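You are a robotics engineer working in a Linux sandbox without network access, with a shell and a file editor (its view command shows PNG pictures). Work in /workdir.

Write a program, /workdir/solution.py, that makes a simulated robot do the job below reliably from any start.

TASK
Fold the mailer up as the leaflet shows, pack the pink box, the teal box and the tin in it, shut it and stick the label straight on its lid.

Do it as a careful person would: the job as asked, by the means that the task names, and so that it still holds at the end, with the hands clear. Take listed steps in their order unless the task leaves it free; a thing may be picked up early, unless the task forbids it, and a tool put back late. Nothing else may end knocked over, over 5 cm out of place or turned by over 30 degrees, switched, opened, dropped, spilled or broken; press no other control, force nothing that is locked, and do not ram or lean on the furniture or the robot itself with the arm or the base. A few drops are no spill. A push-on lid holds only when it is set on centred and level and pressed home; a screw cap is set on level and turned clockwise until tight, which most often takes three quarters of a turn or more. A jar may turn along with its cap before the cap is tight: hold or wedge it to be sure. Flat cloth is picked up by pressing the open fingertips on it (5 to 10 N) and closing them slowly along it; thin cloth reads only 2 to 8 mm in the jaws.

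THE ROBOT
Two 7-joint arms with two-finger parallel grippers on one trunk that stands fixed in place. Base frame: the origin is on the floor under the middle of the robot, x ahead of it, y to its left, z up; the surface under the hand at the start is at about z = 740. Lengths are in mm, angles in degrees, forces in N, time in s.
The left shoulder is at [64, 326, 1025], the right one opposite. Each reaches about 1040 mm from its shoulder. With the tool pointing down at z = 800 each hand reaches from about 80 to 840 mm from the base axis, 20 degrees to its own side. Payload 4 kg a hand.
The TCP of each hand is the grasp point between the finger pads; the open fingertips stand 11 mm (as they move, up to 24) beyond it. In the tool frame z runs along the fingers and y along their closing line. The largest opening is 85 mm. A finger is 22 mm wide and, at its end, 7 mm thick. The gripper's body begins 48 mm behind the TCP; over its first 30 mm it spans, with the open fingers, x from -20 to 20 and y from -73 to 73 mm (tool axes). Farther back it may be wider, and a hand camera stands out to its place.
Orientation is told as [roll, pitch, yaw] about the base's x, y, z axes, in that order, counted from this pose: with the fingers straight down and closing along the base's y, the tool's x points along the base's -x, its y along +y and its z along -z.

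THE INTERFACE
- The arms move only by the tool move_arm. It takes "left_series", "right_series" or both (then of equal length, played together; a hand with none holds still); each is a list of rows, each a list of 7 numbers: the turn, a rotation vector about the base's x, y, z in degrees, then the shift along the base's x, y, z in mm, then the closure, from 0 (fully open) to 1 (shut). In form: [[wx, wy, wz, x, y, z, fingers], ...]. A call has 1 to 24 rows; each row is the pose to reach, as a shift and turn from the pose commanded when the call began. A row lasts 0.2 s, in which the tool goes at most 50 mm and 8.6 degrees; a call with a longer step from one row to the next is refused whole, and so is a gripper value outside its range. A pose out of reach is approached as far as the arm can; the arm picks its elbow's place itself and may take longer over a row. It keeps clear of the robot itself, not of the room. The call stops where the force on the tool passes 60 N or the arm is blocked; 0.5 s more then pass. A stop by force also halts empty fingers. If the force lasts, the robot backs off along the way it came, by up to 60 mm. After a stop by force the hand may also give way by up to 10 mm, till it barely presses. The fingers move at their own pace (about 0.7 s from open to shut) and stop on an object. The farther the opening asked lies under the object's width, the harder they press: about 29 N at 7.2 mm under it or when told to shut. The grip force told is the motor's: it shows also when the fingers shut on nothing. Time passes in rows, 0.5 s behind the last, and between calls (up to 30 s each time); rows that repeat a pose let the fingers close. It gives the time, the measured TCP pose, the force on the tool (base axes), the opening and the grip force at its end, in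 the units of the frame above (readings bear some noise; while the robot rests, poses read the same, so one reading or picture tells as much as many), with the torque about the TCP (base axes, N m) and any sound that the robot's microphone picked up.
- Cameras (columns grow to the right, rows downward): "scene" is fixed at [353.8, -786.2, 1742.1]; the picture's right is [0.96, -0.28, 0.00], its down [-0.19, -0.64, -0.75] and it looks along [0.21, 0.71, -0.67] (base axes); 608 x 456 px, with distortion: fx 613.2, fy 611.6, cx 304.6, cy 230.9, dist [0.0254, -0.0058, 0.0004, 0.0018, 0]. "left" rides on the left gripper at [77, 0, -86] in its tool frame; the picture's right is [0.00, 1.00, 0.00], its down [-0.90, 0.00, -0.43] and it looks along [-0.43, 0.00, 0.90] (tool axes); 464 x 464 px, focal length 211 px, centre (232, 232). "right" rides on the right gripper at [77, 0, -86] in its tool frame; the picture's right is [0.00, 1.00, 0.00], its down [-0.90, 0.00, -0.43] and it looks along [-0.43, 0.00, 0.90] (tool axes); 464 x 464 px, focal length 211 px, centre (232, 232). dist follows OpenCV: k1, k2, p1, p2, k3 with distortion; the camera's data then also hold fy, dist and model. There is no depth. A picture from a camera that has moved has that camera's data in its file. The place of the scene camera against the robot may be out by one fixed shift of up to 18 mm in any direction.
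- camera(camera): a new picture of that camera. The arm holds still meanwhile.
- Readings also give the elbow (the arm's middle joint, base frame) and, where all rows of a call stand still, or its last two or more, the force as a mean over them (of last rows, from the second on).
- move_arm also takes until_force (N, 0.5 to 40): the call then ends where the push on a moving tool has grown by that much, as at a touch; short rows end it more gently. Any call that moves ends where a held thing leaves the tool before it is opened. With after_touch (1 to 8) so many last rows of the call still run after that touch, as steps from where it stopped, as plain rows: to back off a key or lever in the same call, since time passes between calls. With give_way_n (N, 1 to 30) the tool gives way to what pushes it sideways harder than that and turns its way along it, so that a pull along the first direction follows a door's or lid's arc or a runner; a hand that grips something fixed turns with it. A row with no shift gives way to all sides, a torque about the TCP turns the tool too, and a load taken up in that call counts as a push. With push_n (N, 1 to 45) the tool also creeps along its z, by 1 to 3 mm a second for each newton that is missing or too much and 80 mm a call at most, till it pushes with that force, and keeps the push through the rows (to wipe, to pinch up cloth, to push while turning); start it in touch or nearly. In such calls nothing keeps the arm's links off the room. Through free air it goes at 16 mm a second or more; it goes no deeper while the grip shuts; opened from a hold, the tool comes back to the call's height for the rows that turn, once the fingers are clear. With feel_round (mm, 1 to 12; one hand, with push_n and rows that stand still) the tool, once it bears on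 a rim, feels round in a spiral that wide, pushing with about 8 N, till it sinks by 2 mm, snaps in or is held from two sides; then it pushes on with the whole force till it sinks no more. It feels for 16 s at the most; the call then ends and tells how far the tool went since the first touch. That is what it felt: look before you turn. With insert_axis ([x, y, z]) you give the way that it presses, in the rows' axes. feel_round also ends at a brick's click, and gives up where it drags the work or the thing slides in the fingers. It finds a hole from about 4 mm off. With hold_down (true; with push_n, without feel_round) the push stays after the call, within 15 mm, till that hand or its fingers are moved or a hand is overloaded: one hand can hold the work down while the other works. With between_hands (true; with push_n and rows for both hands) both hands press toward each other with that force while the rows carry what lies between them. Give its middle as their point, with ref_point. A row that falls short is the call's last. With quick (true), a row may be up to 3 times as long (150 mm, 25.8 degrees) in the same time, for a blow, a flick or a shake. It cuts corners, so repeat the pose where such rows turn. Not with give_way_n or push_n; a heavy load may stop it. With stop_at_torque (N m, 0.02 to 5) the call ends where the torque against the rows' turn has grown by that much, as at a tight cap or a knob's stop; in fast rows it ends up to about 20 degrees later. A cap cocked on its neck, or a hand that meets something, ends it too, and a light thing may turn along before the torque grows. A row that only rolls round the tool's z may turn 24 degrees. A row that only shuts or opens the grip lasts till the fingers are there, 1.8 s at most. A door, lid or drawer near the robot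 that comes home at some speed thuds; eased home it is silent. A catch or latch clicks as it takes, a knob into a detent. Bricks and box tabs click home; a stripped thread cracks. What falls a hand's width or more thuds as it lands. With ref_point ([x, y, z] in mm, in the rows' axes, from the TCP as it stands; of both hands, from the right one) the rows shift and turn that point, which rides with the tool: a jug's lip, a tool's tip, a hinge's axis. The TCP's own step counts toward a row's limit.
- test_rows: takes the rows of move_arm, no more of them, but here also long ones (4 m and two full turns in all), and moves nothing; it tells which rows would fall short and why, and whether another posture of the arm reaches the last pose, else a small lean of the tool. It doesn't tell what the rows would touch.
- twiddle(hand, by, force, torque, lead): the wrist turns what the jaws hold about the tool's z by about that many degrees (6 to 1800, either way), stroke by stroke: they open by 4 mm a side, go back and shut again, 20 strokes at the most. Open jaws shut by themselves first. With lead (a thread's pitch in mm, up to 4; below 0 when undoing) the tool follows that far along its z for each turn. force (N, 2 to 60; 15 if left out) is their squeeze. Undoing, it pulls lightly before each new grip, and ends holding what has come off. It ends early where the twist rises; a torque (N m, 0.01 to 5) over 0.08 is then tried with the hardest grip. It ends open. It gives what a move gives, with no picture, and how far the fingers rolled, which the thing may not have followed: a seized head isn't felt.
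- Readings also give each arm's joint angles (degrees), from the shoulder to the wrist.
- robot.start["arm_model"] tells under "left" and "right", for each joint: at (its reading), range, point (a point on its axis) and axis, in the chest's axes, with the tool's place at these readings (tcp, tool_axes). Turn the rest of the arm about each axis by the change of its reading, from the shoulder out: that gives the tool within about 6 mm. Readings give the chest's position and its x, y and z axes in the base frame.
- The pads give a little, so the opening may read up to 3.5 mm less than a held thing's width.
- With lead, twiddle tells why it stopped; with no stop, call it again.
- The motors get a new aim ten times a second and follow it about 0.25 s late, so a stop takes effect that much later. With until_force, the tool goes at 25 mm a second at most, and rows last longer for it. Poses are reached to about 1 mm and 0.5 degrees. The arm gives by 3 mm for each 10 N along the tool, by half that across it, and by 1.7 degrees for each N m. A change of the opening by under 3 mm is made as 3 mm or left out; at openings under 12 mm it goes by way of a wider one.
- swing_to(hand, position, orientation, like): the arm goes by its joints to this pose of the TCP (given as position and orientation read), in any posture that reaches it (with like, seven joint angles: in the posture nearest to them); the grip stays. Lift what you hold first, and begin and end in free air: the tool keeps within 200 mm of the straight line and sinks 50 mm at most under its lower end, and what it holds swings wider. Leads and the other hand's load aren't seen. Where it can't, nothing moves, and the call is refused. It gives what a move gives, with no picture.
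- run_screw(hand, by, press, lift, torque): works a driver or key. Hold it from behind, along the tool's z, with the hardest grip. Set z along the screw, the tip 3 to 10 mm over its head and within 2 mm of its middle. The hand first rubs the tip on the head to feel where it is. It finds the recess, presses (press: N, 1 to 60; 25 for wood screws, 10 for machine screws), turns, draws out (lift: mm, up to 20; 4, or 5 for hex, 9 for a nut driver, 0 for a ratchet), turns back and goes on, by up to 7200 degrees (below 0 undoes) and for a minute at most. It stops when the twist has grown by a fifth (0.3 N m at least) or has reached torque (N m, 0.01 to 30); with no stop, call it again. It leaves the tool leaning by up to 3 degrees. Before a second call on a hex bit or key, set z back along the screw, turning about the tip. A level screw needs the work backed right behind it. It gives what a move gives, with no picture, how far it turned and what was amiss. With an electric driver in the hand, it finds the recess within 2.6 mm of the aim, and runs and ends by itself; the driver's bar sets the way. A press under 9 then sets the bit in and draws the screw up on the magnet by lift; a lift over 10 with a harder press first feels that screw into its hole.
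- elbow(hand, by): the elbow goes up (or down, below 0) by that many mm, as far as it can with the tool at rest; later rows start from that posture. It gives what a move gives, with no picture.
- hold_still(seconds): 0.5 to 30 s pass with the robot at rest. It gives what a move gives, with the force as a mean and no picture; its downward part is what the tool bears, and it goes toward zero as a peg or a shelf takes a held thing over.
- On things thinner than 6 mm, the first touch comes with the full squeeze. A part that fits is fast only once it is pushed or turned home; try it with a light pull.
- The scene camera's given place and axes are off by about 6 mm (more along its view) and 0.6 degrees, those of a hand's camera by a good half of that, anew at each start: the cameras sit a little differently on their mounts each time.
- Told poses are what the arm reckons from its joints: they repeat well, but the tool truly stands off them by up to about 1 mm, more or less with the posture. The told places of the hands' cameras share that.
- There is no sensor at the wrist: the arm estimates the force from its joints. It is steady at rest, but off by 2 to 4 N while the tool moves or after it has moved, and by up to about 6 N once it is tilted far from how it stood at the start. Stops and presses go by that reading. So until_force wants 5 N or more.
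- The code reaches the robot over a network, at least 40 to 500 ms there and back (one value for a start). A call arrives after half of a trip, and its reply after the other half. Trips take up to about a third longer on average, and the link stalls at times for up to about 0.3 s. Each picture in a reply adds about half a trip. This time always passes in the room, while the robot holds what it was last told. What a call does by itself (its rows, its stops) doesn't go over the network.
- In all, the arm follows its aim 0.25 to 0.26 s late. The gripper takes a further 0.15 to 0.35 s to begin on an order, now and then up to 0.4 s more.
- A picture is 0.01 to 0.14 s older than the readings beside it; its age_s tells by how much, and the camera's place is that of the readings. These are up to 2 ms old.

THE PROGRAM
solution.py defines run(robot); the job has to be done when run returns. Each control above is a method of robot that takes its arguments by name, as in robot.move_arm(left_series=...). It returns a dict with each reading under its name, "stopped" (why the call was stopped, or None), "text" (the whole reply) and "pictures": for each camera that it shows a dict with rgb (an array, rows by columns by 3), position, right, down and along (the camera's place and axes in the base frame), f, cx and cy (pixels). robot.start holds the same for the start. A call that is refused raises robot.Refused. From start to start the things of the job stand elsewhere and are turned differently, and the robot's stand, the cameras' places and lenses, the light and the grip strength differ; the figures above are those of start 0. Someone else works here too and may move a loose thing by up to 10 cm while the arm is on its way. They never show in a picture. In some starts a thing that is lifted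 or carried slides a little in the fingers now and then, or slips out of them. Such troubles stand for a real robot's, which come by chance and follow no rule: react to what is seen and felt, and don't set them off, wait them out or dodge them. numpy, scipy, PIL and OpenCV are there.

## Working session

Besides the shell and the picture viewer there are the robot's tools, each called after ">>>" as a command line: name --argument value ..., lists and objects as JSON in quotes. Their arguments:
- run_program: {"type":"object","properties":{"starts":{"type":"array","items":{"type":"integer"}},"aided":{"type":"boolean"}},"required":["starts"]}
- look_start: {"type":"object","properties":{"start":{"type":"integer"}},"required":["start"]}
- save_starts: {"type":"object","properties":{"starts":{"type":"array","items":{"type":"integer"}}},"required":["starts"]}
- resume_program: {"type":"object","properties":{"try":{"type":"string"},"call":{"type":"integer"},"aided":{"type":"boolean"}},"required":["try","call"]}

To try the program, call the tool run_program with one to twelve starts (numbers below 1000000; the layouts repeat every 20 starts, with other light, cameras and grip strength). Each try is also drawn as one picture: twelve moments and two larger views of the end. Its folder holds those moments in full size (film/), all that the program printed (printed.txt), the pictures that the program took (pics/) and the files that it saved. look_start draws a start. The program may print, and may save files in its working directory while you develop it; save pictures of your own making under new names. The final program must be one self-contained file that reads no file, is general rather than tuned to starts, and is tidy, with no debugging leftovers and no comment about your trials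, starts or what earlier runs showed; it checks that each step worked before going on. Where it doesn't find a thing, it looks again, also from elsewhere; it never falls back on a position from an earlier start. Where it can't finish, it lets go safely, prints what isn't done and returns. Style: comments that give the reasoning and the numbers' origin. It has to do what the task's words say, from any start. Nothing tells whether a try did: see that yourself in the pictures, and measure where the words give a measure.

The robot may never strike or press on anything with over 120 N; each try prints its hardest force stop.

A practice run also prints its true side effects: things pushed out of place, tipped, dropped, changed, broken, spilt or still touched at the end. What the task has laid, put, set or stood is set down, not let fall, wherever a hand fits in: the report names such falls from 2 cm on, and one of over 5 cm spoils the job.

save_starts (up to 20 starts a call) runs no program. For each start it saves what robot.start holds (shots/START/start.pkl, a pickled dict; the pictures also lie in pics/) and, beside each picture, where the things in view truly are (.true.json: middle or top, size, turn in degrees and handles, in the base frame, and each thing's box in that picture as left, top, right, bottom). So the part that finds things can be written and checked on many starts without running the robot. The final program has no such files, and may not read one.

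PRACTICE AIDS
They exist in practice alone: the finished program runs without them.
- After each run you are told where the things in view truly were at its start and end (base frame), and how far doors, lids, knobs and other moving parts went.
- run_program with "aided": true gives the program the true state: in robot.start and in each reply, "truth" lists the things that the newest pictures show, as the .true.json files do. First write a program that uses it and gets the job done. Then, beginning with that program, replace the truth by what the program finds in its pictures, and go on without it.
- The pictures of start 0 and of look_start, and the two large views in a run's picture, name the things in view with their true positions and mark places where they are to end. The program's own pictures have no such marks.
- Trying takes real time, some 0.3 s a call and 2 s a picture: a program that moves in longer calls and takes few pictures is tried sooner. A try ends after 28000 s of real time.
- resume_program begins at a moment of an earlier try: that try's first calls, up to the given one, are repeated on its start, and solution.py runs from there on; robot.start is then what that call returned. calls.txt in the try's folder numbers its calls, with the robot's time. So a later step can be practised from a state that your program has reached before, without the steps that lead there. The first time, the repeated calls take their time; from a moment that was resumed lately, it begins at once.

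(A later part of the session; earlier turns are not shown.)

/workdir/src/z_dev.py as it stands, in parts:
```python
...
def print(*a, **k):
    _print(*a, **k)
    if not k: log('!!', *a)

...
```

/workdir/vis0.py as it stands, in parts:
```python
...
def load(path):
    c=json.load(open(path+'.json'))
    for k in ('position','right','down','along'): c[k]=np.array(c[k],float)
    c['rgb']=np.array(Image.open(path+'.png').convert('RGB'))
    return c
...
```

```bash
cd /workdir && cat src/d_fold.py src/e_move.py src/f_items.py
```

```text
# ------------------------------------------------------------ working on the card
#
# A crease springs back to about 0.6 of the angle it was bent to, so every wall and flap
# is bent far past its place. The blank weighs next to nothing: while one hand bends, the
# other holds. The arm gives about 0.4 mm for each newton, so a pose that lies 5 mm inside
# the card presses on it with 10 to 15 N.

def viewpoint(box, side, heading):
    """Above one end of the box, the box in the part of the picture that the fingers leave free."""
    p = box.at((side * 130, -45, 255))
    camera = vec(cos(heading), sin(heading), 0)
    fingers = unit(box.at((0, 10, 20)) - 45 * camera - p)
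    return Pose(p, spin(lean_and_heading(tool(fingers, camera))[0]) @ upright(heading), 60)


def check_grip(hand, low, high, what):
    if not low <= hand.gap <= high:
        raise Trouble(f'the {hand.name} hand missed {what} (its jaws read {hand.gap:.1f} mm)')


class Ear(namedtuple('Ear', 'box side wall camera', defaults=[1])):
    """Poses for work on an ear, the only edge of the flat blank that is easy to get hold of."""

    def holding(self, z, x=45, y=-20):
        """For the other hand, on the floor panel."""
        return self.box.tip((-self.side * x, y, 4.5 + z), leaning(-self.side, 8, 0, -self.side * X))

    def at_end(self, out, z):
        R = leaning(self.side, 7, 0, self.camera * self.wall * Y)
        return self.box.pad((self.side * (133 + out), self.wall * 69, z), R, 51, self.side * X)

    def lifting(self):
        """The pad presses 5 mm into the 43 mm long ear's end and takes it along by friction."""
        def at(angle):
            return self.at_end(38 * cos(angle) - 43, 38 * sin(angle) + min(3, 0.3 * angle))

        return [self.at_end(8, 8), self.at_end(7, 0), at(0), *sweep(at, 0, 80, step=5), self.at_end(-30, 58)]

    def flattening(self):
        """The shut fingertips' edge takes a raised ear down again, 30 mm from its crease."""
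        def at(angle):
            return self.box.tip((self.side * (83 + 30 * cos(angle)), self.wall * 69, 3 + 30 * sin(angle)),
                                leaning(self.side, 0, 0, self.camera * self.wall * Y))

        return [*[at(70).raised(35)] * 4, *sweep(at, 70, -6, step=10), *[at(-6)] * 8, at(0).raised(60)]

    def pinch(self, wall_angle, ear_angle=0, gap=0, slant=68, out=0, sink=0):
        along = vec(0, self.wall * cos(wall_angle), sin(wall_angle))
        across = self.side * X * cos(ear_angle) + np.cross(self.wall * X, along) * sin(ear_angle)
        point = vec(self.side * (90 + out), self.wall * 49.5, 1.5 - sink) + 17 * across + 21 * along
        return self.box.tip(point, pinching(along, across, slant, self.camera), gap)


def take_ear(hand, ear, flat, slant, then=()):
    """Pinch an ear upright, lifting it first if it is `flat`. The other hand stays on the floor panel."""
    holder = hand.rig.hands[-hand.side]
    around, shut = ear.pinch(0, 80, 76, slant, out=4), ear.pinch(0, 80, 0, slant)
    holder.reach([ear.holding(10), ear.holding(70)])
    holder.go(ear.holding(-9), step=6)
    if flat:
        lift = ear.lifting()
        regrip = hand.arm.hop(lift[-1], around, 70, back=35)
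        hand.reach([*lift, *regrip, *then])
        hand.go(*lift[1:3], step=3)
        hand.go(*lift[3:], step=10)
        hand.go(*regrip)
    else:
        hand.reach([around, *then], back=35)
    hand.go(*[shut] * 5)
    check_grip(hand, 1.6, 4.6, 'the ear')


def bend_wall(rig, box, wall, flat):
    """Bend the front or back wall up by its left ear."""
    left, right, ear = rig.hands[LEFT], rig.hands[RIGHT], Ear(box, LEFT, wall)
    # The ear is straightened as the wall rises, which keeps the wrist off the table.
    rise = sweep(ear.pinch, (0, 80), (5, 65), (35, 45), (65, 20), (85, 0))
    over = sweep(lambda angle: ear.pinch(angle, sink=1), 85, 124)
    loose = ear.pinch(72, gap=17)
    leave = sweep(ear.pinch, 124, 72) + [loose] * 4 + [loose.backed(60).raised(10)]
    take_ear(left, ear, flat, 68, rise + over + leave)
    left.go(*rise)
    right.go(ear.holding(70), ear.holding(120, 215, -35))
    left.go(*over, *over[-1:] * 8, *leave, step=15)


def crease_wall(rig, box, wall, standing):
    """Lay a wall that stands at an angle over onto the floor panel, so that it stays upright."""
    left, right = rig.hands[LEFT], rig.hands[RIGHT]
    start = min(standing - 10, 75)

    def face(angle, radius, off):
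        return (wall * (49.5 + radius * cos(angle) + 1.5 * sin(angle) + off),
                1.5 + radius * sin(angle) - 1.5 * cos(angle))

    if wall == BACK:
        def hold(z):
            return box.tip((-162, 0, 5.3 + z), leaning(LEFT, 12, 0, -X))

        def push(angle, x=-30, radius=43, out=8, back=8, off=0):
            return box.tip((x, *face(angle, radius, off)), leaning(RIGHT, out, -back, Y), spot=-11 * X)

        # The lid stands on this wall: sweep it over by its top first, then slide down to the wall.
        swept = ([push(start, 40, 172, 35, 0, off=25)]
                 + sweep(lambda angle: push(angle, 40, 172, 35, 0), start, 130, step=5)
                 + sweep(push, (130, 40, 172, 35, 0), (132, -30, 43, 8, 8), step=10))
        clear = push(80, 40, 120, 35, 0, off=40)
        back, press = 0, 15
    else:
        def hold(z):
            return box.tip((-35, 18, 5 + z), leaning(LEFT, 20, 12))

        def push(angle, off=0):
            return box.tip((45, *face(angle, 42, off + 7)), leaning(RIGHT, 8, 12, X)).raised(1)

        swept = [push(start, off=25)] + sweep(push, start, 132, step=5)
        clear = push(80, off=40).raised(40)
        back, press = 70, 13

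    def flatten(angle):
        return push(angle).raised(-np.interp(angle, (100, 124, 132, 150, 161), (1, 2, 3, 9, 12)))

    down, up = sweep(flatten, 132, 163, step=3), sweep(flatten, 163, 100, step=4) + [clear]
    left.reach([hold(10), hold(10).backed(back)], back=back)
    left.go(hold(-press), step=6)
    right.reach(swept + down + up)
    right.go(*swept, *down)
    rig.pause(6)    # the crease creeps under load
    right.go(*up, step=15)
    left.go(hold(10).backed(80))


def wall_grip(box, side, z, gap=0):
    return box.tip((side * 35, -49.5, z), leaning(side, 12, 0, side * X), gap)


def take_front_wall(rig, box, side, then=()):
    """Pinch the front wall low down: that fixes the box and can carry it."""
    hand = rig.hands[side]
    hand.reach([wall_grip(box, side, 70, 30), wall_grip(box, side, 16, 30), *then])
    hand.go(wall_grip(box, side, 16, 30), *[wall_grip(box, side, 16)] * 5, step=15)
    check_grip(hand, 1.6, 4.6, 'the front wall')
    return hand


def leave_front_wall(hand, box):
    side = hand.side
    hand.go(wall_grip(box, side, 16), *[wall_grip(box, side, 16, 26)] * 4, wall_grip(box, side, 100, 26),
            step=20)


def ear_push(box, side, wall, angle, radius=None, off=0):
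    """The shut fingertips behind an ear; the edge of theirs that bears changes as the ear turns."""
    if radius is None:
        radius = np.interp(angle, (0, 70, 90, 110, 150), (30, 33, 27, 25, 32))
    x = 95.4 + radius * cos(angle) + 1.5 * sin(angle)
    inward = radius * sin(angle) - 1.5 * cos(angle) - off + np.interp(angle, (70, 110), (-11, 11))
    front = np.interp(angle, (0, 80), (0, 18)) if wall == BACK else 0   # keeps the hand off the lid
    return box.tip((side * x, wall * (49.5 - inward), 13), leaning(side, 40, front))


def fold_ears(rig, box, side):
    hand = rig.hands[side]
    for wall in (BACK, FRONT):
        def push(angle):
            return ear_push(box, side, wall, angle)

        behind = ear_push(box, side, wall, 0, 26, 38)
        inward, outward = sweep(push, 0, 152, step=8), sweep(push, 152, 55, step=10)
        hand.reach([behind, *inward], CLEAR if wall == BACK else 90, back=70)
        hand.go(push(0), *inward, step=10)
        rig.pause(3)
        hand.go(*outward, outward[-1].backed(80), step=20)


def scoop_side(rig, box, side, held):
    """Tip the box, gripped when it lay at `held`, so that a finger gets under the side flap; raise that."""
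    hand, holder = rig.hands[side], rig.hands[-side]

    def tipped(angle):
        return wall_grip(held.hinged(vec(0, 51, 0), -angle * X), -side, 15)

    def finger(out, z):
        return box.pad((side * (93.5 + out), -32, z), leaning(side, 40, 0), 51, side * X)

    def lifting(angle):
        return finger(86 * cos(angle), 7 + 86 * sin(angle) - 6 * min(1, angle / 45))

    holder.go(*sweep(tipped, 0, 12, step=3))
    hand.reach([finger(112, 20), lifting(88)], 90)
    hand.go(finger(112, 7), finger(86, 7), *sweep(lifting, 0, 20, step=5), step=6)
    holder.go(*sweep(tipped, 12, 0, step=3), wall_grip(held, -side, 12))
    hand.go(*sweep(lifting, 20, 88, step=5), finger(20, 90), finger(50, 130), step=12)


def rolling(box, side, x, z, out, gap=58):
    return box.pad((side * x, -2, z + 1), leaning(side, out, 5), gap, -side * X)


def roll_side(rig, box, side, curled):
    """Roll the side flap over the ears, squeeze it into a double wall and press its tab home."""
    hand = rig.hands[side]

    def keys(*rows):
        return [rolling(box, side, *row) for row in rows]

    def astride(z, gap):
        return box.tip((side * 91.5, -2, z), leaning(side, 0, 5), gap)

    def on_top(z):
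        return box.tip((side * 90, 0, z), leaning(side, 0, 6))

    if curled:  # from an earlier roll: the outer finger has to stand it up before the inner one bears
        up = keys((90, 66, 25, 70), (36, 70, 25, 70), (58, 62, 25, 44))
        over = keys((57, 48, 12, 42), (60, 24, 0, 38))
    else:       # the inner finger leads the flap's end up, over and down; the outer one arrives outside
        up = keys((200, 46, 25), *[(99.7 + 92 * cos(a) + 1.5 * sin(a), 92 * sin(a) - 1.5 * cos(a) - 1.5, 25)
                                   for a in (33, 42, 52, 62, 72, 82, 90)], (80, 88, 25), (64, 77, 25))
        over = keys((57, 67, 22), (57, 56, 18), (58, 46, 12), (60, 36, 6), (61, 23, 0))
    hand.reach(up + over, 130)
    hand.go(*up[1:], step=8)
    hand.go(*over, *[astride(22, 38)] * 3, step=6, turn=4)
    # The tab scrapes over the floor on its last 15 mm: a low grip that lifts a little eases it.
    # Sinking again leads the tab into its slot, and a push on the wall's top clicks it home.
    clicks = rig.clicks
    for lift in (3, 6, 3):
        hand.go(*[astride(12, 32)] * 3, *[astride(12, 20)] * 2, *[astride(12 + lift, 0)] * 7, step=25)
        if 12 < hand.gap < 25:
            continue
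        check_grip(hand, 7, 12, 'the inner wall')   # outer wall, ears and inner wall are 3 mm each
        hand.go(*[astride(7, 0)] * 4, *[astride(9, 34)] * 5, astride(90, 34), *[on_top(90)] * 4, on_top(60))
        hand.go(*[on_top(42)] * 3, step=3)
        hand.go(on_top(90), *[astride(90, 34)] * 3)
        if rig.clicks > clicks:
            return
    raise Trouble('its tab did not click home')


def bend_wings(rig, box):
    """Pinch both wings of the upright lid and swing them in, one hand holding for the other."""
    def on_wing(side, angle, gap=0):
        along = vec(side * cos(angle), -sin(angle), 0)
        return box.tip(vec(side * 82, 50.5, 106) + 20 * along, pinching(along, Z, 55, -1), gap)

    def swung(side, *angles):
        return sweep(lambda angle: on_wing(side, angle), *angles)

    for side, hand in rig.hands.items():
        hand.reach([on_wing(side, 0, 34), *swung(side, 0, 132, 68)], back=50)
    rig.together(lambda side: [on_wing(side, 0)] * 5)
    for hand in rig.hands.values():
        check_grip(hand, 1.6, 4.6, 'a wing')
    for side in (RIGHT, LEFT):
        rig.hands[side].go(*swung(side, 0, 132), *[on_wing(side, 132)] * 8, *swung(side, 132, 68))
    rig.together(lambda side: [on_wing(side, 68, 17)] * 4 + [on_wing(side, 68, 17).backed(70)])


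def crease_wings(rig, box):
    """Slide the jaws over lid and wing and squeeze the wing flat: then it rests past square."""
    def astride(side, x, gap, behind=54.5, z=104):
        return box.tip((side * x, behind - gap / 2, z), leaning(side, 35, 0, side * X), gap)

    for side, hand in rig.hands.items():
        hand.reach([astride(side, 130, 28), astride(side, 68, 28)], back=40)
    rig.together(lambda side: [astride(side, 68, 28)], step=6)
    rig.together(lambda side: [astride(side, 68, 20)] * 3 + [astride(side, 68, 13, 53)] * 3
                 + [astride(side, 68, 8, 52).opened(3)] * 13)
    rig.together(lambda side: [astride(side, 68, 16)] * 3 + [astride(side, 68, 28)] * 3
                 + [astride(side, 130, 28)], step=8)
    rig.together(lambda side: [astride(side, 175, 28, z=170)])


def on_side_wall(box, side, z):
    return box.tip((side * 98.5, -8, 50 + z), leaning(side, 30, 0, side * X), 47)


def hold_side_wall(rig, box, side=LEFT):
    """Press on the top of a side wall, outside of the lid's way."""
    hand = rig.hands[side]
    hand.reach([on_side_wall(box, side, 8)], back=60)
    hand.go(*[on_side_wall(box, side, -7)] * 3, step=4)
    return hand


def bend_tuck(rig, box):
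    """Bend the tuck flap only so far that it keeps the spring that later holds the lid down."""
    hand = rig.hands[RIGHT]

    def on_tuck(angle, gap=0):
        along = vec(0, -sin(angle), cos(angle))
        return box.tip(vec(15, 51.5, 146) + 20 * along, pinching(along, X, 40, -1), gap)

    bend, unbend = sweep(on_tuck, 0, 100, step=5), sweep(on_tuck, 100, 48)
    hand.reach([on_tuck(0, 34), *bend, *unbend], 250, back=50)
    hand.go(*[on_tuck(0)] * 5)
    check_grip(hand, 1.6, 4.6, 'the tuck flap')
    hand.go(*bend, *bend[-1:] * 10, *unbend, *[on_tuck(48, 17)] * 4, on_tuck(48, 17).backed(60))


def shut_lid(rig, box):
    """Hold lid and tuck flap in a V between the jaws and lead the flap in behind the front wall."""
    hand = rig.hands[RIGHT]

    def on_lid(angle, along, off):
        return vec(20, 49.5 - along * cos(angle) + off * sin(angle),
                   50.6 + along * sin(angle) + off * cos(angle))

    def jaws(point, pitch, gap, finger):
        toward = finger * vec(0, sin(pitch), cos(pitch))
        return box.pad(point, leaning(RIGHT, 12, 90 - pitch, X), gap, toward, ahead=2.3)

    def in_vee(angle):
        # The lower pad bears on the flap, which is bent to 130 degrees, 26 mm from its crease.
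        point = on_lid(angle, 95.5 + 26 * cos(130) + 1.5 * sin(130), 1.5 * cos(130) - 26 * sin(130))
        return jaws(point, angle + np.interp(angle, (15, 45, 88.5), (35, 25, 0)), 24, -1)

    def on_top(angle, pitch=80, gap=46, off=1.5):
        return jaws(on_lid(angle, 69.5, off), pitch, gap, 1)

    down = [jaws(vec(20, 31, z), 88.5, 24, -1) for z in (195, 165, 150)] + [in_vee(88.5)]
    swing = sweep(in_vee, 88.5, 15, step=4)
    # With the flap's end behind the wall, the lower finger steps out and the upper one presses on.
    let_in = sweep(on_top, (15, 50, 24), (13, 80, 46), step=5)
    hand.reach(down + swing + let_in, 250)
    hand.go(*down, step=5)
    hand.go(*swing)
    hand.go(*let_in)
    hand.go(on_top(6), *[on_top(0, off=-1)] * 3, *[on_top(0, off=-6)] * 8, on_top(10), step=3)
    hand.go(on_top(0, off=90))


# ------------------------------------------------------ making room, moving the blank
#
# Outlines, in the mailer's frame, of what the hands sweep while they fold: below the height
# of the label feeder, and below that of the things to be packed (with a lane behind the lid).

HANDS_ZONE = prism([(-385, -105), (-385, 105), (-265, 138), (215, 135), (275, 118), (302, 16),
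                    (302, -50), (270, -195), (200, -235), (-265, -135)], 0, 1)
LOW_ZONES = [prism(mirrored((275, -130), (275, 130)), 0, 1), prism(mirrored((185, 0), (185, 300)), 0, 1)]
HUB = vec(0, 35, 0)     # middle of the smallest circle round the blank, close to its centre of mass


def rim(solids):
    """Points round what the solids cover of the table, 15 mm apart."""
    contours = cv2.findContours(np.uint8(Map.paint(solids)), cv2.RETR_EXTERNAL, cv2.CHAIN_APPROX_NONE)[0]
    j, i = np.vstack(contours)[::3, 0].T
    return np.c_[Map.XS[i], Map.YS[j], np.full(len(i), TABLE)]


def crowding(table, points):
    """Grows as the points come within 20 mm of an obstacle, and fast once they are in it."""
    return (np.maximum(0, 20 - table.clearance(points)) ** 2).sum(axis=-1)


def work_place(table, state, items, xs, ideal):
    """Where the mailer should lie: clear of obstacles, with few items in the way, near the `ideal`.

    Both arms reach all that they have to with the box between 20 mm right and 100 mm left.
    """
    square = Frame.on_table(*ideal, SQUARE)
    outline = square.local(rim([square.at(HANDS_ZONE),
                                *mailer_solids({**state, 'x': ideal[0], 'y': ideal[1], 'yaw': SQUARE})]))

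    def cost(place):
        box = Frame.on_table(*place, SQUARE)
        taken = Map.paint([box.at(zone) for zone in LOW_ZONES], 35)
        return (crowding(table, box.at(outline)) / 10 + np.abs(np.subtract(place, ideal)) @ (1, 0.2)
                + 8 * sum(Map.holds(taken, item) for item in items.values()))

    x, y = min(product(xs, range(-20, 101, 10)), key=cost)
    return Frame.on_table(x, y, SQUARE)


def route(table, state, goal):
    """Frames that lead the mailer to the goal: straight, or turning it where there is room."""
    box = frame_of(state)
    outline = box.local(rim(mailer_solids(state))) - HUB
    start, turn = np.r_[box.at(HUB)[:2], state['yaw']], wrap(SQUARE - state['yaw'])
    ways = []
    for turn in (turn, turn - 360 * np.sign(turn)):
        end = np.r_[goal.at(HUB)[:2], start[2] + turn]
        ways.append([start, end])
        for x, y in product(np.arange(table.edge + 45, 680, 25), range(-120, 170, 25)):
            ways.append([start, (x, y, start[2]), (x, y, end[2]), end])

    def stops(keys):
        return np.array(sweep(vec, *np.array(keys) * (1, 1, 3), step=15)) / (1, 1, 3)

    def cost(keys):
        x, y, yaw = stops(keys).T[..., None]
        points = np.stack([x + cos(yaw) * outline[:, 0] - sin(yaw) * outline[:, 1],
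                           y + sin(yaw) * outline[:, 0] + cos(yaw) * outline[:, 1]], axis=-1)
        return len(x) + crowding(table, points).sum() / 100

    return [Frame.on_table(*stop).shifted(*-HUB) for stop in stops(min(ways, key=cost))]


def choose_ear(rig, table, state, items, walls, frames):
    """The hand and ear with which the blank gets farthest along the frames, and how many it passes."""
    box = frame_of(state)

    def drawback(choice):
        hand, ear = choice
        end, held = ear.at_end(0, 0).p, ear.holding(0).p
        room = min([table.clearance(end[None])[0]]
                   + [np.hypot(item['x'] - end[0], item['y'] - end[1]) for item in items.values()])
        return (10 * max(0, 60 - room)                                  # for the open finger
                + max(0, 60 + hand.side * (end[1] - held[1]))           # arms should not cross
                - 100 * (state['ear', ear.side, ear.wall] > 30) - 40 * (ear.side == LEFT))

    choices = sorted([(hand, Ear(box, side, wall, camera)) for hand, side, wall, camera
                      in product(rig.hands.values(), (LEFT, RIGHT), walls, (1, -1))], key=drawback)
    choices = [choice for choice in choices if drawback(choice) < max(100, drawback(choices[0]) + 1)]
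    for share in (1, 0.7, 0.4, 0.2):
        count = max(1, round(share * len(frames)))
        for hand, ear in choices:
            poses = [ear._replace(box=frame).pinch(0, 80, slant=90) for frame in [box] + frames[:count]]
            if (hand.best_room(ear.lifting()[::9] + poses) > 8
                    and rig.hands[-hand.side].best_room([ear.holding(0)]) > 8):
                return hand, ear, count
    raise Trouble('no ear of the blank can be reached')


def drag_by_ear(hand, ear, flat, frames):
    """Pressed fingertips would hold the blank to the table as fast as to themselves: it needs a handle."""
    holder, there = hand.rig.hands[-hand.side], ear._replace(box=frames[-1])
    # As the jaws open, the ear springs back against one of them and sets the blank back by 8 mm.
    way = [ear._replace(box=frame).pinch(0, 80, slant=90) for frame in frames]
    way.append(there.pinch(0, 80, slant=90, out=8))
    take_ear(hand, ear, flat, 90, way)
    holder.reach([holder.parking()])
    hand.go(*way, *[way[-1].opened(76)] * 5, way[-1].opened(76).raised(60))
    if ear.side == RIGHT:   # left raised, it would prop its wall off the floor panel
        hand.go(*there.flattening(), step=15)
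    hand.reach([hand.parking()])


def drag_by_wall(rig, box, frames):
    way = [wall_grip(frame, RIGHT, 16) for frame in frames]
    hand = take_front_wall(rig, box, RIGHT, way)
    hand.go(*way)
    leave_front_wall(hand, frames[-1])


# -------------------------------------------------------------------------- packing
#
# The left hand does it, its jaws closing along the box. It leans 12 degrees to the front and
# takes each thing a little before its middle, to keep off the upright lid.

SLOTS = {'pink box': (-46, 19, 8), 'teal box': (46, 19, 8), 'tin': (0, -12, 5)}   # x, y, grip's offset
SKIM = 36   # things travel this high: over the others (24), yet too low to come to harm


def item_grip(frame, lean, offset, z=0, gap=30):
    """On a thing that stands `z` over the frame. Asking for 30 mm gives the full squeeze."""
    return frame.tip((0, -offset, 11 + z), leaning(LEFT, 0, lean), 42).opened(gap)


def grip_frames(table, name, item, others):
    """The frames in which the jaws fit the thing, the best first: room beside it, the arm straight on."""
    shoulder = np.degrees(np.arctan2(item['y'] - 330, item['x'] - 60)) - 90
    yaws = (shoulder + vec(15, -30, 60) if name == 'tin'
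            else shoulder + wrap(item['yaw'] - shoulder + vec(0, 90), 180))

    def drawback(frame):
        fingers = frame.at([(side * 42, y, 0) for side in (LEFT, RIGHT) for y in (-18, 4)])
        room = min([table.clearance(fingers).min() - 12]
                   + [np.linalg.norm(fingers - frame_of(other).origin, axis=1).min() - 32 for other in others])
        return 10 * max(0, -room) + abs(wrap(spin_of(frame.R)[2] - shoulder - 10))

    return sorted([Frame.on_table(item['x'], item['y'], yaw).shifted(0, 0, item['z']) for yaw in yaws],
                  key=drawback)


def carry_item(hand, name, grip, way):
    """Take the thing, carry it along the poses, and set it down at the last one by touch."""
    hand.go(grip.opened(66).backed(32))
    if hand.go(grip.opened(66), until_force=12):
        raise Trouble(f'a finger met something beside the {name}')
    hand.go(*[grip] * 5)
    check_grip(hand, 37, 47, f'the {name}')
    hand.go(*way[:-1], step=40, carrying=True)
    check_grip(hand, 37, 47, f'the {name}')
    if hand.go(way[-1], until_force=12, carrying=True) and hand.aim.p[2] > way[-1].p[2] + 12:
        hand.go(way[-2], *way[:-2][::-1], step=40, carrying=True)
        hand.go(grip, until_force=12, carrying=True)
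        raise Trouble(f'the {name} met something on its way down, and was put back')
    loose = hand.aim.opened(52)
    hand.go(*[loose] * 4, loose.raised(90), step=20)


def free_spot(table, taken, item):
    """The nearest place that is out of the way and in easy reach of the left hand."""
    reach = np.hypot(Map.CELLS[:, 0] - 60, Map.CELLS[:, 1] - 330)
    good = ((table.field.ravel() > 58) & ~taken.ravel() & (Map.CELLS[:, 0] > table.edge + 50)
            & (reach > 370) & (reach < 730) & (Map.CELLS[:, 1] > 150))
    if not good.any():
        raise Trouble('there is no free place on the table')
    spots = Map.CELLS[good]
    return spots[np.linalg.norm(spots - frame_of(item).origin, axis=1).argmin()]
```

```bash
cd /workdir && cat src/z_dev.py src/z_tools.py mk.py sm.py dry.py x_roll.py; ls; ls runs | tail -20
```

```text
# ---- development only
import pickle, traceback, os, time
SHOTS, TRUTH, AT, LOG, EXPERIMENT = [], {}, {}, open('log.txt', 'w'), None
NAMES = {'front wall': 'front', 'back wall': 'back', 'lid': 'lid', 'tuck flap': 'tuck'}
for _sn, _s in (('left', -1), ('right', 1)):
    NAMES.update({f'{_sn} front ear': ('ear', _s, -1), f'{_sn} back ear': ('ear', _s, 1), f'{_sn} lid wing': ('wing', _s),
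                  f'{_sn} outer wall': ('outer', _s), f'{_sn} wall top': ('top', _s), f'{_sn} inner wall': ('inner', _s)})
def log(*a): print(*a, file=LOG, flush=True)
_print = print
def print(*a, **k):
    _print(*a, **k)
    if not k: log('!!', *a)

class Spy:
    def __init__(self, robot):
        self.r, self.start, self.Refused, self.tag, self.n, self.t = robot, robot.start, robot.Refused, 'start', 0, 0
        self.note(robot.start)
        for c in ('left', 'right'):
            if c in robot.start.get('pictures', {}): SHOTS.append(dict(tag='start', cam=c, pic=robot.start['pictures'][c], truth=dict(TRUTH), n=0))
    def note(self, rep):
        for t in rep.get('truth') or []: TRUTH[t['name']] = {**t, 'n': self.n}
        self.t = rep.get('t', self.t)
    def __getattr__(self, name):
        f = getattr(self.r, name)
        def call(**kw):
            try: rep = f(**kw)
            except self.Refused as e:
                log('   refused', name, e); raise
            self.n += 1; self.note(rep)
            if name == 'camera': SHOTS.append(dict(tag=self.tag, cam=kw['camera'], pic=rep['pictures'][kw['camera']], truth=dict(TRUTH), n=self.n))
            if name == 'swing_to': log(f'   swing {kw["hand"]} #{self.n}')
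            if rep.get('stopped') or 'out of reach' in rep.get('text', ''): log(f'   stop #{self.n}', rep.get('stopped'), [l for l in rep['text'].split('\n') if 'reach' in l][:1])
            if rep.get('heard'): log(f'   heard #{self.n}', rep['heard'])
            return rep
        return call

def instrument(job, spy):
    def short(n): return ''.join(w[0] for w in n.split())
    def terr(state, name, per=360):
        t = TRUTH.get(name)
        if not t: return f"{state['x']:.0f},{state['y']:.0f},{state['yaw']:.0f}"
        return f"{t['centre'][0]:.0f},{t['centre'][1]:.0f},{t['yaw']:.0f} err {state['x']-t['centre'][0]:.1f},{state['y']-t['centre'][1]:.1f},{wrap(state['yaw']-t['yaw'], per):.1f}" + (f" tilt {t['tilt']}" if t.get('tilt') else '')
    def wrapm(name, before=None, after=None):
        f = getattr(job, name)
        def g(*a, **k):
            if before: before(*a, **k)
            r = f(*a, **k)
            if after: after(r, *a, **k)
            return r
        setattr(job, name, g)
    def after_look(r, *a, **k):
        s = job.state; js = ''
        for n, key in NAMES.items():
            t = TRUTH.get('mailer ' + n, {}); tv = t.get('now'); old = '?' if t.get('n', 0) < spy.n - 2 else ''
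            if key in dict(k.get('expect', a[1] if len(a) > 1 else ())) or (tv is not None and abs(tv - s[key]) > 8 and not old):
                js += f" {short(n)}={s[key]:.0f}" + (f"({tv:.0f}{old})" if tv is not None else '')
        SHOTS[-1]['state'] = dict(s)
        log(f'  look #{spy.n} t={spy.t:.0f} q={QUAL[-1]:.2f}', terr(s, 'mailer'), js)
    def before_attempt(what, *a, **k):
        spy.tag = what; log(what, f'#{spy.n}'); dump()
    wrapm('look', after=after_look); wrapm('attempt', before=before_attempt)
    wrapm('find_item', after=lambda r, n, v: log(f'  {n} #{spy.n}', terr(r, n, 90)))
    wrapm('find_label', after=lambda r, v: log(f'  label #{spy.n}', terr(r, 'label')))
    wrapm('label_on_lid', after=lambda r: log('  on lid', r and terr(r, 'label'), r and (job.box.local(frame_of(r).origin).round(1), round(r['yaw'] - job.state['yaw'], 1))))
    wrapm('survey', after=lambda r: log('  survey', terr(job.state, 'mailer'), job.table.edge, [h.mount.round(1) for h in job.hands.values()]))
    wrapm('bring_to', before=lambda goal, w: log('  goal', goal.origin[:2]))
    def dump():
        d = {k: v for k, v in vars(job).items() if k in ('state', 'items', 'label')}
        d.update(table=job.table and vars(job.table), places=[p and p.origin for p in (job.first_place, job.place)],
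                 mounts=[h.mount for h in job.hands.values()], start={k: spy.start[k] for k in ('arm_model', 'chest position', 'chest axes')},
                 aims=[tuple(h.aim) for h in job.hands.values()])
        AT[spy.n] = pickle.dumps({**d, 'table': None}); AT['table'] = d['table']
    def keep(name):
        def before(*a):
            log(f'== {name} {a} #{spy.n} t={spy.t:.0f}'); dump()
        wrapm(name, before=before)
    for name in ('lay_out', 'raise_back_wall', 'raise_front_wall', 'close_side', 'pack', 'shut', 'stick_label'): keep(name)

QUAL = [0]
_fit = fit
def fit(*a, **k):
    r = _fit(*a, **k); QUAL.append(r[1]); return r
_check = check_grip
def check_grip(hand, low, high, what):
    log(f'   grip {what} {hand.gap:.1f}'); _check(hand, low, high, what)
_lih = label_in_hand
def label_in_hand(view, place):
    r = _lih(view, place); log('   in hand', place.local(r.origin).round(1), spin_of(place.R.T @ r.R)[2].round(1), round(QUAL[-1], 2)); return r
_ce = choose_ear
def choose_ear(*a):
    r = _ce(*a); log('  ear', r[0].name, r[1][1:], r[2], 'of', len(a[-1])); return r
_cl = choose_label_grip
def choose_label_grip(*a):
    r = _cl(*a); log('  label grip', r[0].name, r[1]); return r

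_Job, _run = Job, run
def run(robot):
    global Job
    spy = Spy(robot)
    def Job(robot):
        saved = pickle.loads(RESUME) if RESUME else None
        if saved: spy.start = {**spy.start, **saved['start']}
        job = _Job(robot); instrument(job, spy)
        if saved:
            job.state, job.items, job.label = saved['state'], saved['items'], saved['label']
            job.table = Map.__new__(Map); vars(job.table).update(saved['table'])
            job.first_place, job.place = [p if p is None else Frame.on_table(p[0], p[1], SQUARE) for p in saved['places']]
            for h, m, a in zip(job.hands.values(), saved['mounts'], saved['aims']): h.mount, h.aim = m, Pose(*a)
            for name in SKIP: setattr(job, name, lambda: None)
        if EXPERIMENT: EXPERIMENT(job); raise SystemExit
        return job
    try: _run(spy)
    except SystemExit: pass
    except Exception:
        log('CRASH', traceback.format_exc()); _print('CRASH', traceback.format_exc()[-200:])
    log('end', spy.n, spy.t)
    pickle.dump(SHOTS, open('shots.pkl', 'wb')); pickle.dump(AT, open('at.pkl', 'wb'))
def tv(*names): return ' '.join(f"{''.join(w[0] for w in n.split())}={TRUTH.get('mailer '+n,{}).get('now',float('nan')):.0f}" for n in names)


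# ---- development only
import pickle
SHOTS = []
TRUTH = {}
JN = {'front wall': 'FW', 'back wall': 'BW', 'lid': 'lid'}

def note_truth(rep):
    for t in rep.get('truth') or []:
        TRUTH[t['name']] = t

def true_box():
    t = TRUTH['mailer']
    return Frame.on_table(t['centre'][0], t['centre'][1], t['yaw'])

def true_str():
    t = TRUTH['mailer']
    short = lambda n: ''.join(w[0] for w in n.split()[1:])
    return f"{t['centre'][0]:.0f},{t['centre'][1]:.0f},{t['yaw']:.0f} " + ' '.join(
        f"{short(n)}={v['now']:.0f}" for n, v in TRUTH.items() if n.startswith('mailer ') and abs(v.get('now', 0)) > 3)

class Spy:
    """Records pictures with the truth."""
    def __init__(self, robot):
        self.r, self.start, self.Refused, self.tag = robot, robot.start, robot.Refused, 'start'
        note_truth(robot.start)
        for c in ('left', 'right'):
            if c in robot.start.get('pictures', {}):
                SHOTS.append(dict(tag='start', cam=c, pic=robot.start['pictures'][c], truth=dict(TRUTH)))
    def __getattr__(self, name):
        f = getattr(self.r, name)
        def call(**kw):
            rep = f(**kw)
            note_truth(rep)
            if name == 'camera':
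                SHOTS.append(dict(tag=self.tag, cam=kw['camera'], pic=rep['pictures'][kw['camera']], truth=dict(TRUTH),
                                  seen=[t['name'] for t in rep.get('truth') or []]))
            return rep
        return call
    def save(self):
        pickle.dump(SHOTS, open('shots.pkl', 'wb'))
"""mk.py final | dev [NNN_startS:K first_step] [extra.py]"""
import sys
P=['a_base','b_robot','c_sight','d_fold','e_move','f_items','g_label','h_job']
s=''.join(open(f'/workdir/src/{p}.py').read().rstrip('\n')+'\n\n\n' for p in P).rstrip('\n')+'\n'
if sys.argv[1]=='dev':
    s+='\n\n'+open('/workdir/src/z_dev.py').read()
    a=sys.argv[2:]
    if a and '_start' in a[0]:
        import pickle
        r,k=a[0].split(':'); A=pickle.load(open(f'/workdir/runs/{r}/at.pkl','rb')); blob=pickle.dumps({**pickle.loads(A[int(k)]),'table':A['table']})
        order=['survey','lay_out','raise_back_wall','raise_front_wall','close_sides','pack','shut','stick_label']
        s+=f"RESUME={blob!r}\nSKIP={order[:order.index(a[1])]!r}\n"; a=a[2:]
    else: s+='RESUME=None\n'
    for x in a: s+=open(x).read()
compile(s,'solution','exec'); open('/workdir/solution.py','w').write(s)
"""sm.py NNN : anomalies in the logs of a batch"""
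import sys,glob,re,os
for f in sorted(glob.glob(f'/workdir/runs/{sys.argv[1]}_*/log.txt'),key=lambda f:int(f.split('start')[1].split('/')[0])):
    L=open(f).read().split('\n'); out=[]; prev=None; qs=[]; es=[0]; tag=''
    for l in L:
        s=l.strip()
        m=re.search(r'q=([\d.]+)',s); e=re.search(r'err (\S+?),(\S+?),(\S+)',s)
        if m: qs.append(float(m[1]))
        big=e and max(abs(float(e[1])),abs(float(e[2])))>3
        if s.startswith('look') and e: es.append(max(abs(float(e[1])),abs(float(e[2]))))
        if s.startswith(('!!','CRASH','refused','stop','File','in hand')) and 'is folded' not in s or 'Error' in s or big or (m and float(m[1])<0.63) or (s.startswith('heard') and 'click' not in s): out.append(s[:150])
        elif s.startswith('ear '): out.append(s.replace(', ',',').replace(' of ','/'))
        elif s.startswith('label grip'): out.append(re.sub(r'LabelGrip|skew=|camera=','',s))
        elif s.startswith('on lid'): last=re.sub(r'np.float64|array|\s+',' ',s)
        if l and l[0] not in ' !=' and '#' in l:
            t=l.split(' #')[0]
            if t==prev and 'drag' not in t: out.append('AGAIN '+l)
            prev=t
    end=[l for l in L if l.startswith('end')]
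    lid=[re.sub(r'np.float64|array|\s+',' ',l) for l in L if 'on lid' in l][-1:]
    print(f"[{f.split('/')[3]}] {'DONE' if any('is folded' in l for l in L) else 'FAIL'} {end} minq={min(qs or [0])} maxerr={max(es)} sw={sum('swing' in l for l in L)} clicks={sum('click' in l and 'heard' in l for l in L)} {lid}\n    "+' | '.join(out))
"""Kinematic dry run of the whole job from saved surveys, with an oracle in place of the pictures."""
import sys,glob,pickle,time,numpy as np,fake2
from fake2 import loadsrc
G=loadsrc('a_base','b_robot','c_sight','d_fold','e_move','f_items','g_label','h_job'); globals().update({k:v for k,v in G.items() if k[0]!='_'})
def dry(path,verbose=False):
    d=pickle.load(open(path,'rb')); st=int(path.split('start')[1].split('/')[0])
    f=fake2.Fake(G,st%20,q={'left':HOME,'right':HOME}); job=Job(f); notes=[]
    job.state,job.items,job.label=d['state'],d['items'],d['label']; job.table=Map.__new__(Map); vars(job.table).update(d['table'])
    G['check_grip']=lambda *a:None; G['print']=lambda *a:notes.append('!! '+a[0]) if 'caught' not in a[0] else 0
    G['Hand'].picture=lambda s:None; G['Hand'].gap=property(lambda s:9.0)
    def look(sides=BOTH,expect=()):
        job.state.update(expect); spot=Frame.on_table(min(job.state['x'],620),job.state['y'],SQUARE)
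        return job.pictures(sides,lambda hand:viewpoint(spot,hand.side,lean_and_heading(hand.aim.R)[1]))
    job.look=look; job.find_item=lambda n,v:job.items[n]; job.find_label=lambda v:job.label; job.inside=lambda n,v:True
    G['label_in_hand']=lambda v,p:p
    job.label_on_lid=lambda:dict(x=job.label_place().origin[0],y=job.label_place().origin[1],yaw=job.state['yaw'])
    c0=C0
    def carry(hand,name,grip,way,*a):
        c0(hand,name,grip,way,*a); p=way[-1].p; job.items[name]={**job.items[name],'x':p[0],'y':p[1]}
        if 'aside' in f.tag: notes.append(f'{name[:4]}>{p[0]:.0f},{p[1]:.0f}')
    G['carry_item']=carry
    def ce(*a):
        r=CE(*a); notes.append(f'ear {r[0].name[0]}{tuple(r[1][1:])} {r[2]}/{len(a[-1])}'); return r
    G['choose_ear']=ce
    def cl(*a):
        r=CL(*a); notes.append(f'label {r[0].name[0]}{tuple(r[1])}'); return r
    G['choose_label_grip']=cl
    at=job.attempt
    def attempt(what,*a,**k): f.tag=what; return at(what,*a,**k)
    job.attempt=attempt; t=time.time()
    try:
        for n in ('lay_out','raise_back_wall','raise_front_wall','close_sides','pack','shut','stick_label'): getattr(job,n)()
    except Trouble as e: notes.append(f'STOP {n}: {e}')
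    m={}
    for l in f.log: m[l[0],l[1][0]]=min(m.get((l[0],l[1][0]),99),l[6])
    P=lambda p:p and tuple(p.origin[:2].astype(int).tolist())
    print(st,P(job.first_place),P(job.place),f't={f.t:.0f} n={f.calls} sw={len(f.swings)} cpu={time.time()-t:.0f}','; '.join(notes),'| low',{f'{k[0][:22]}:{k[1]}':round(v) for k,v in m.items() if v<6},flush=True)
    if verbose: print([(s[0],s[1]) for s in f.swings])
    return f,job
C0,CE,CL=G['carry_item'],G['choose_ear'],G['choose_label_grip']
if __name__=='__main__':
    for a in sys.argv[1:]: dry(f'fix/start{a}/at.pkl',len(sys.argv)<5)

def EXPERIMENT(job):
    L,R=job.hands.values(); L.aim=L.pose.opened(60); R.aim=R.pose.opened(0)
    L.picture(); play=job.rig.play
    def p(*a,**k):
        r=play(*a,**k); log('    ',tv('left outer wall','left wall top','left inner wall','back wall'),(L.read('contact_force')@job.box.R).round(0),L.gap,L.read('grasp_force')); return r
    job.rig.play=p
    job.attempt('roll',lambda: roll_side(job.rig,job.box,LEFT,job.state['top',LEFT]>20),[LEFT])
    job.rig.play=play; job.look([LEFT],dict.fromkeys([(k,LEFT) for k in ('outer','top','inner')],90))
L.py
dry.py
ed.py
exp
exp2
fake.py
fake2.py
fix
kin0.py
lay.py
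lib0.py
mk.py
mont.py
pics
runs
shots
sm.py
solution.py
sp.py
src
src_053
start0
t1.py
t10.py
t11.py
t12.py
t13.py
t14.py
t15.py
t16.py
t17.py
t2.py
t3.py
t4.py
t5.py
t6.py
t7.py
t8.py
t9.py
v
vis0.py
vt.py
x_roll.py
053_start18
053_start6
054_start1
054_start18
054_start6
055_start1
056_start1
057_start1
058_start1
059_start1
060_start0
060_start1
060_start12
060_start15
060_start2
060_start3
060_start4
060_start5
060_start6
060_start7
```

```bash
cd /workdir && for s in 1 5 2 0; do echo "--- $s"; sed -n '/== stick_label/,$p' runs/060_start$s/log.txt | cut -c1-200; done; ls exp exp2; cat fake2.py | head -70; ls runs/060_start5
```

```text
--- 1
== stick_label () #285 t=801
move the label #285
  label #287 570,-342,-90 err 1.8,0.5,-0.2
  label grip left LabelGrip(skew=15, camera=-1)
   swing left #290
   in hand [-7.5  0.5  0. ] 8.4 0.65
  look #309 t=863 q=0.86 593,37,-85 err 1.9,1.8,0.5 
  on lid None None
move the label #309
   swing left #313
!! While trying to move the label: the label is not to be seen
  look #334 t=908 q=0.97 593,37,-85 err 0.6,1.0,0.6 
  on lid None None
move the label #334
!! While trying to move the label: the label is not to be seen
  look #357 t=944 q=0.93 593,37,-85 err 0.4,0.8,0.6 
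  on lid None None
!! Stopped: could not get the label onto the lid. Not done: stick the label on.
end 364 956.9
--- 5
== stick_label () #317 t=828
move the label #317
  label #319 529,-360,-113 err -1.9,0.7,-0.0
  label grip left LabelGrip(skew=15, camera=-1)
   in hand [-10.1  -0.9   0. ] 8.3 0.67
  look #339 t=878 q=0.90 583,11,-86 err 0.5,1.5,0.0 
  on lid None None
move the label #339
   swing right #341
   swing right #345
!! While trying to move the label: the label is not to be seen
  look #366 t=928 q=0.71 583,11,-86 err 0.8,1.9,0.3 
  on lid None None
move the label #366
!! While trying to move the label: the label is not to be seen
  look #389 t=960 q=0.73 583,11,-86 err 0.9,1.9,0.3 
  on lid None None
!! Stopped: could not get the label onto the lid. Not done: stick the label on.
end 396 970.2
--- 2
== stick_label () #304 t=906
move the label #304
  label #306 543,-398,-62 err 0.6,0.9,-0.1
  label grip right LabelGrip(skew=-15, camera=1)
   in hand [ 3.7 -4.5  0. ] -4.7 0.79
  look #326 t=963 q=0.96 585,21,-84 err -0.5,-1.5,-0.3 
  on lid 588,2,-82 err -0.7,-2.3,0.5 tilt 2 (array([20. ,  0.8,  0. ]), np.float64(2.8))
   swing right #329
  look #336 t=1000 q=0.80 586,21,-84 err 3.5,0.4,0.0 
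  on lid 589,3,-82 err 0.5,0.4,0.5 tilt 3 (array([17.9, -1.9,  0. ]), np.float64(2.5))
!! The mailer is folded, packed, shut and labelled.
end 337 1004.6
--- 0
== stick_label () #297 t=899
move the label #297
  label #299 670,-181,-114 err -0.6,-0.0,0.1
  label grip right LabelGrip(skew=15, camera=1)
   swing right #302
   in hand [4.6 2.  0. ] -1.9 0.65
   swing right #320
  look #323 t=968 q=0.87 560,95,-85 err 0.2,0.0,0.1  llw=90(99) rlw=90(99)
  on lid 567,72,-85 err -0.6,-1.1,1.2 tilt 3 (array([24.6,  4.1,  0. ]), np.float64(1.1))
  look #331 t=994 q=0.87 561,95,-85 err 0.4,-0.2,0.1  llw=90(99) rlw=90(99)
  on lid 568,73,-84 err -1.1,-1.8,-0.2 tilt 3 (array([24. ,  3.5,  0. ]), np.float64(0.7))
!! The mailer is folded, packed, shut and labelled.
end 332 998.3
exp:
e1.py
e10.py
e11.py
e12.py
e13.py
e14.py
e15.py
e16.py
e17.py
e18.py
e19.py
e2.py
e20.py
e21.py
e22.py
e23.py
e24.py
e25.py
e26.py
e27.py
e28.py
e29.py
e3.py
e30.py
e31.py
e32.py
e33.py
e34.py
e35.py
e36.py
e37.py
e38.py
e39.py
e4.py
e40.py
e41.py
e5.py
e6.py
e7.py
e8.py
e9.py

exp2:
s1.py
"""Kinematic stand-in for the robot: checks row limits and reach only."""
import pickle, numpy as np
from scipy.spatial.transform import Rotation as Rot
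def loadsrc(*parts):
    g={}; exec(compile(''.join(open(f'/workdir/src/{p}.py').read() for p in parts),'src','exec'),g); return g
class Refused(Exception): pass
class Fake:
    Refused=Refused
    def __init__(s,g,start=18,q=None):
        s.g_=g; s.start=pickle.load(open(f'/workdir/shots/{start}/start.pkl','rb')); s.A={h:g['Arm'](s.start,h) for h in ('left','right')}
        s.q={h:np.array(s.start[h+'_joint angles'],float) for h in s.A}; s.gap={h:85 for h in s.A}; s.t=0; s.calls=0; s.log=[]; s.swings=[]; s.tag=''
        if q: s.q.update({h:np.array(v,float) for h,v in q.items()})
        s.P={h:s.A[h].forward(s.q[h])[:2] for h in s.A}; s.start={**s.start,**s.rep()}
    def rep(s,text=''):
        d={'t':s.t,'heard':'click','stopped':None,'text':text,'truth':[],'pictures':{}}
        for h in s.A:
            p,R=s.P[h]; d.update({h+'_position':p.tolist(),h+'_orientation':Rot.from_matrix(R@s.g_['TOOL_DOWN']).as_euler('xyz',degrees=True).tolist(),h+'_contact_force':[0,0,0],h+'_finger_gap':s.gap[h],h+'_grasp_force':0,h+'_joint angles':s.q[h].tolist()})
        s.calls+=1; return d
    def move_arm(s,left_series=None,right_series=None,**kw):
        txt=''
        for h,rows in (('left',left_series),('right',right_series)):
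            if not rows: continue
            assert len(rows)<=24; p0,R0=s.P[h]; pp,Rp=p0,R0; A=s.A[h]
            for i,r in enumerate(rows):
                p=p0+r[3:6]; R=Rot.from_rotvec(np.radians(r[:3])).as_matrix()@R0
                rv=Rot.from_matrix(R@Rp.T).as_rotvec(degrees=True); roll=np.linalg.norm(np.cross(rv,Rp[:,2]))<0.05 and np.linalg.norm(p-pp)<0.05
                assert np.linalg.norm(p-pp)<=50 and np.linalg.norm(rv)<=(24 if roll else 8.6) and 0<=r[6]<=1,'row too long'
                q=A.solve(s.q[h],s.g_['Pose'](p,R,0),25); pp,Rp=p,R
                m=-99 if q is None else min((q-A.low).min(),(A.high-q).min())
                if q is not None: s.q[h]=q
                s.log.append((s.tag,h,p,R,85*(1-r[6]),s.q[h],m))
            s.P[h]=(p,R); s.gap[h]=85*(1-r[6])
        s.t+=0.2*len(left_series or right_series)+0.9; return s.rep(txt)
    def swing_to(s,hand,position,orientation,like=None):
        R=Rot.from_euler('xyz',orientation,degrees=True).as_matrix()@s.g_['TOOL_DOWN']; s.swings.append((s.tag,hand[0],s.q[hand].round().astype(int).tolist(),np.round(like).astype(int).tolist()))
        s.q[hand]=s.A[hand].solve(np.array(like),s.g_['Pose'](np.array(position),R,0),40)
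        s.P[hand]=(np.array(position),R); s.t+=7; return s.rep()
    def hold_still(s,seconds): s.t+=seconds; return s.rep()
    def camera(s,camera): s.t+=0.5; return {'pictures':{camera:None},'truth':[]}
at.pkl
calls.txt
film
film.png
log.txt
pics
printed.txt
shots.pkl
solution.py
```

```bash
cd /workdir && sed -n 1,45p runs/060_start5/log.txt | cut -c1-260; echo; sed -n 15,34p runs/060_start5/calls.txt | cut -c1-250; python3 - <<'E'
import json
t=json.load(open('/workdir/shots/0/pics/000_scene.true.json')) if __import__('os').path.exists('/workdir/shots/0/pics/000_scene.true.json') else None
import glob
print(glob.glob('/workdir/shots/0/**',recursive=True))
if t:
    for x in (t if isinstance(t,list) else t.get('things',t)):
        if 'mailer ' not in x['name']: print(x)
E
```

```text
   swing left #2
   swing right #3
   swing left #14
   swing right #16
  label #19 529,-360,-113 err -1.4,0.1,-0.1
  pink box #19 592,330,-145 err 1.9,1.1,0.7
  teal box #19 666,384,-28 err 1.9,1.6,0.6
  tin #19 482,245,82 err 0.2,2.7,8.3
  survey 597,107,-145 err 0.1,1.6,0.2 403.0 [array([ 1.7,  2.3, -6.7,  0.5,  0. ,  0. ]), array([-4.1, -0.4, -4.2, -0.2, -0.2,  0. ])]
== lay_out () #19 t=55
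   swing right #21
move the pink box aside #22
   swing right #26
  pink box #29 592,330,-145 err 2.2,3.7,2.6
   stop #30 None ['left hand out of reach, approached as far as the arm can: row 7 (row 7: joint 6, 7 at its end (1 is at the shoulder); short by 5.0 mm and 3.0 degrees)']
!! While trying to move the pink box aside: a pose was out of reach
   stop #32 None ['left hand out of reach, approached as far as the arm can: row 3 (row 3: joint 6, 7 at its end (1 is at the shoulder); short by 17.0 mm and 0.0 degrees)']
   stop #33 None ['left hand out of reach, approached as far as the arm can: row 1 (row 1: joint 6, 7 at its end (1 is at the shoulder); short by 9.0 mm and 1.0 degrees)']
  pink box #34 592,330,-145 err 1.9,2.7,3.3
move the pink box aside #35
   stop #36 None ['left hand out of reach, approached as far as the arm can: row 1 (row 1: joint 6, 7 at its end (1 is at the shoulder); short by 12.0 mm and 0.0 degrees)']
!! While trying to move the pink box aside: a pose was out of reach
   stop #38 None ['left hand out of reach, approached as far as the arm can: row 2 (row 2: joint 6, 7 at its end (1 is at the shoulder); short by 17.0 mm and 0.0 degrees)']
   stop #39 None ['left hand out of reach, approached as far as the arm can: row 1 (row 1: joint 6, 7 at its end (1 is at the shoulder); short by 9.0 mm and 0.0 degrees)']
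  pink box #40 592,330,-145 err 1.4,2.4,3.6
move the pink box aside #41
   swing left #43
  pink box #48 592,330,-145 err 2.4,3.5,2.1
   grip the pink box 41.5
   grip the pink box 40.8
   stop #53 stopped in row 1 (left hand): the held thing left the tool; the commanded pose is now the measured one []
!! While trying to move the pink box aside: stopped in row 1 (left hand): the held thing left the tool; the commanded pose is now the measured one
  pink box #60 571,342,-143 err 2.3,3.4,2.0
move the tin aside #61
  tin #63 482,245,82 err 2.3,0.5,24.8
   grip the tin 30.5
!! While trying to move the tin aside: the left hand missed the tin (its jaws read 30.5 mm)
  tin #70 512,337,78 err 2.6,1.3,31.8
  goal [520.  10.]
  ear left (-1, -1, 1) 11 of 11
drag the mailer #71
   swing right #73
   grip the ear 3.2
   stop #81 None ['right hand out of reach, approached as far as the arm can: row 1 (row 1: the arm would meet the other arm; short by 13.0 mm and 0.0 degrees)']
!! While trying to drag the mailer: a pose was out of reach

15 40.1 s move_arm
16 52.4 s swing_to
17 54.8 s move_arm
18 54.9 s camera
19 55.4 s camera
20 62.8 s move_arm
21 74.3 s swing_to
22 75.4 s move_arm
23 78.0 s move_arm
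24 78.0 s camera
25 79.4 s move_arm
26 92.8 s swing_to
27 97.8 s move_arm
28 97.9 s camera
29 98.3 s camera
30 101.0 s move_arm
31 103.0 s move_arm
32 104.1 s move_arm
33 104.9 s move_arm
34 105.0 s camera
['/workdir/shots/0/', '/workdir/shots/0/start.pkl', '/workdir/shots/0/pics', '/workdir/shots/0/pics/000_scene.png', '/workdir/shots/0/pics/000_left.json', '/workdir/shots/0/pics/000_left.png', '/workdir/shots/0/pics/000_scene.json', '/workdir/shots/0/pics/000_scene.true.json', '/workdir/shots/0/pics/000_right.true.json', '/workdir/shots/0/pics/000_right.png', '/workdir/shots/0/pics/000_left.true.json', '/workdir/shots/0/pics/000_right.json']
{'name': 'mailer', 'centre': [606.0, 66.0, 741.0], 'size': [186.0, 99.0, 3.0], 'yaw': -116.0, 'tilt': 0, 'foot_top_z': [740.0, 743.0], 'box': [274, 270, 335, 340]}
{'name': 'pink box', 'centre': [514.0, 333.0, 752.0], 'size': [42.0, 42.0, 24.0], 'yaw': 168.0, 'tilt': 0, 'foot_top_z': [740.0, 764.0]}
{'name': 'teal box', 'centre': [752.0, 320.0, 752.0], 'size': [42.0, 42.0, 24.0], 'yaw': -117.0, 'tilt': 0, 'foot_top_z': [740.0, 764.0], 'box': [324, 206, 343, 225]}
{'name': 'tin', 'centre': [744.0, 431.0, 750.0], 'size': [44.0, 44.0, 21.0], 'yaw': 116.0, 'tilt': 0, 'foot_top_z': [740.0, 761.0], 'box': [309, 183, 326, 198]}
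{'name': 'label', 'centre': [670.0, -181.0, 816.0], 'size': [76.0, 60.0, 0.0], 'yaw': -114.0, 'tilt': 0, 'foot_top_z': [815.0, 816.0], 'box': [361, 348, 396, 386]}
```

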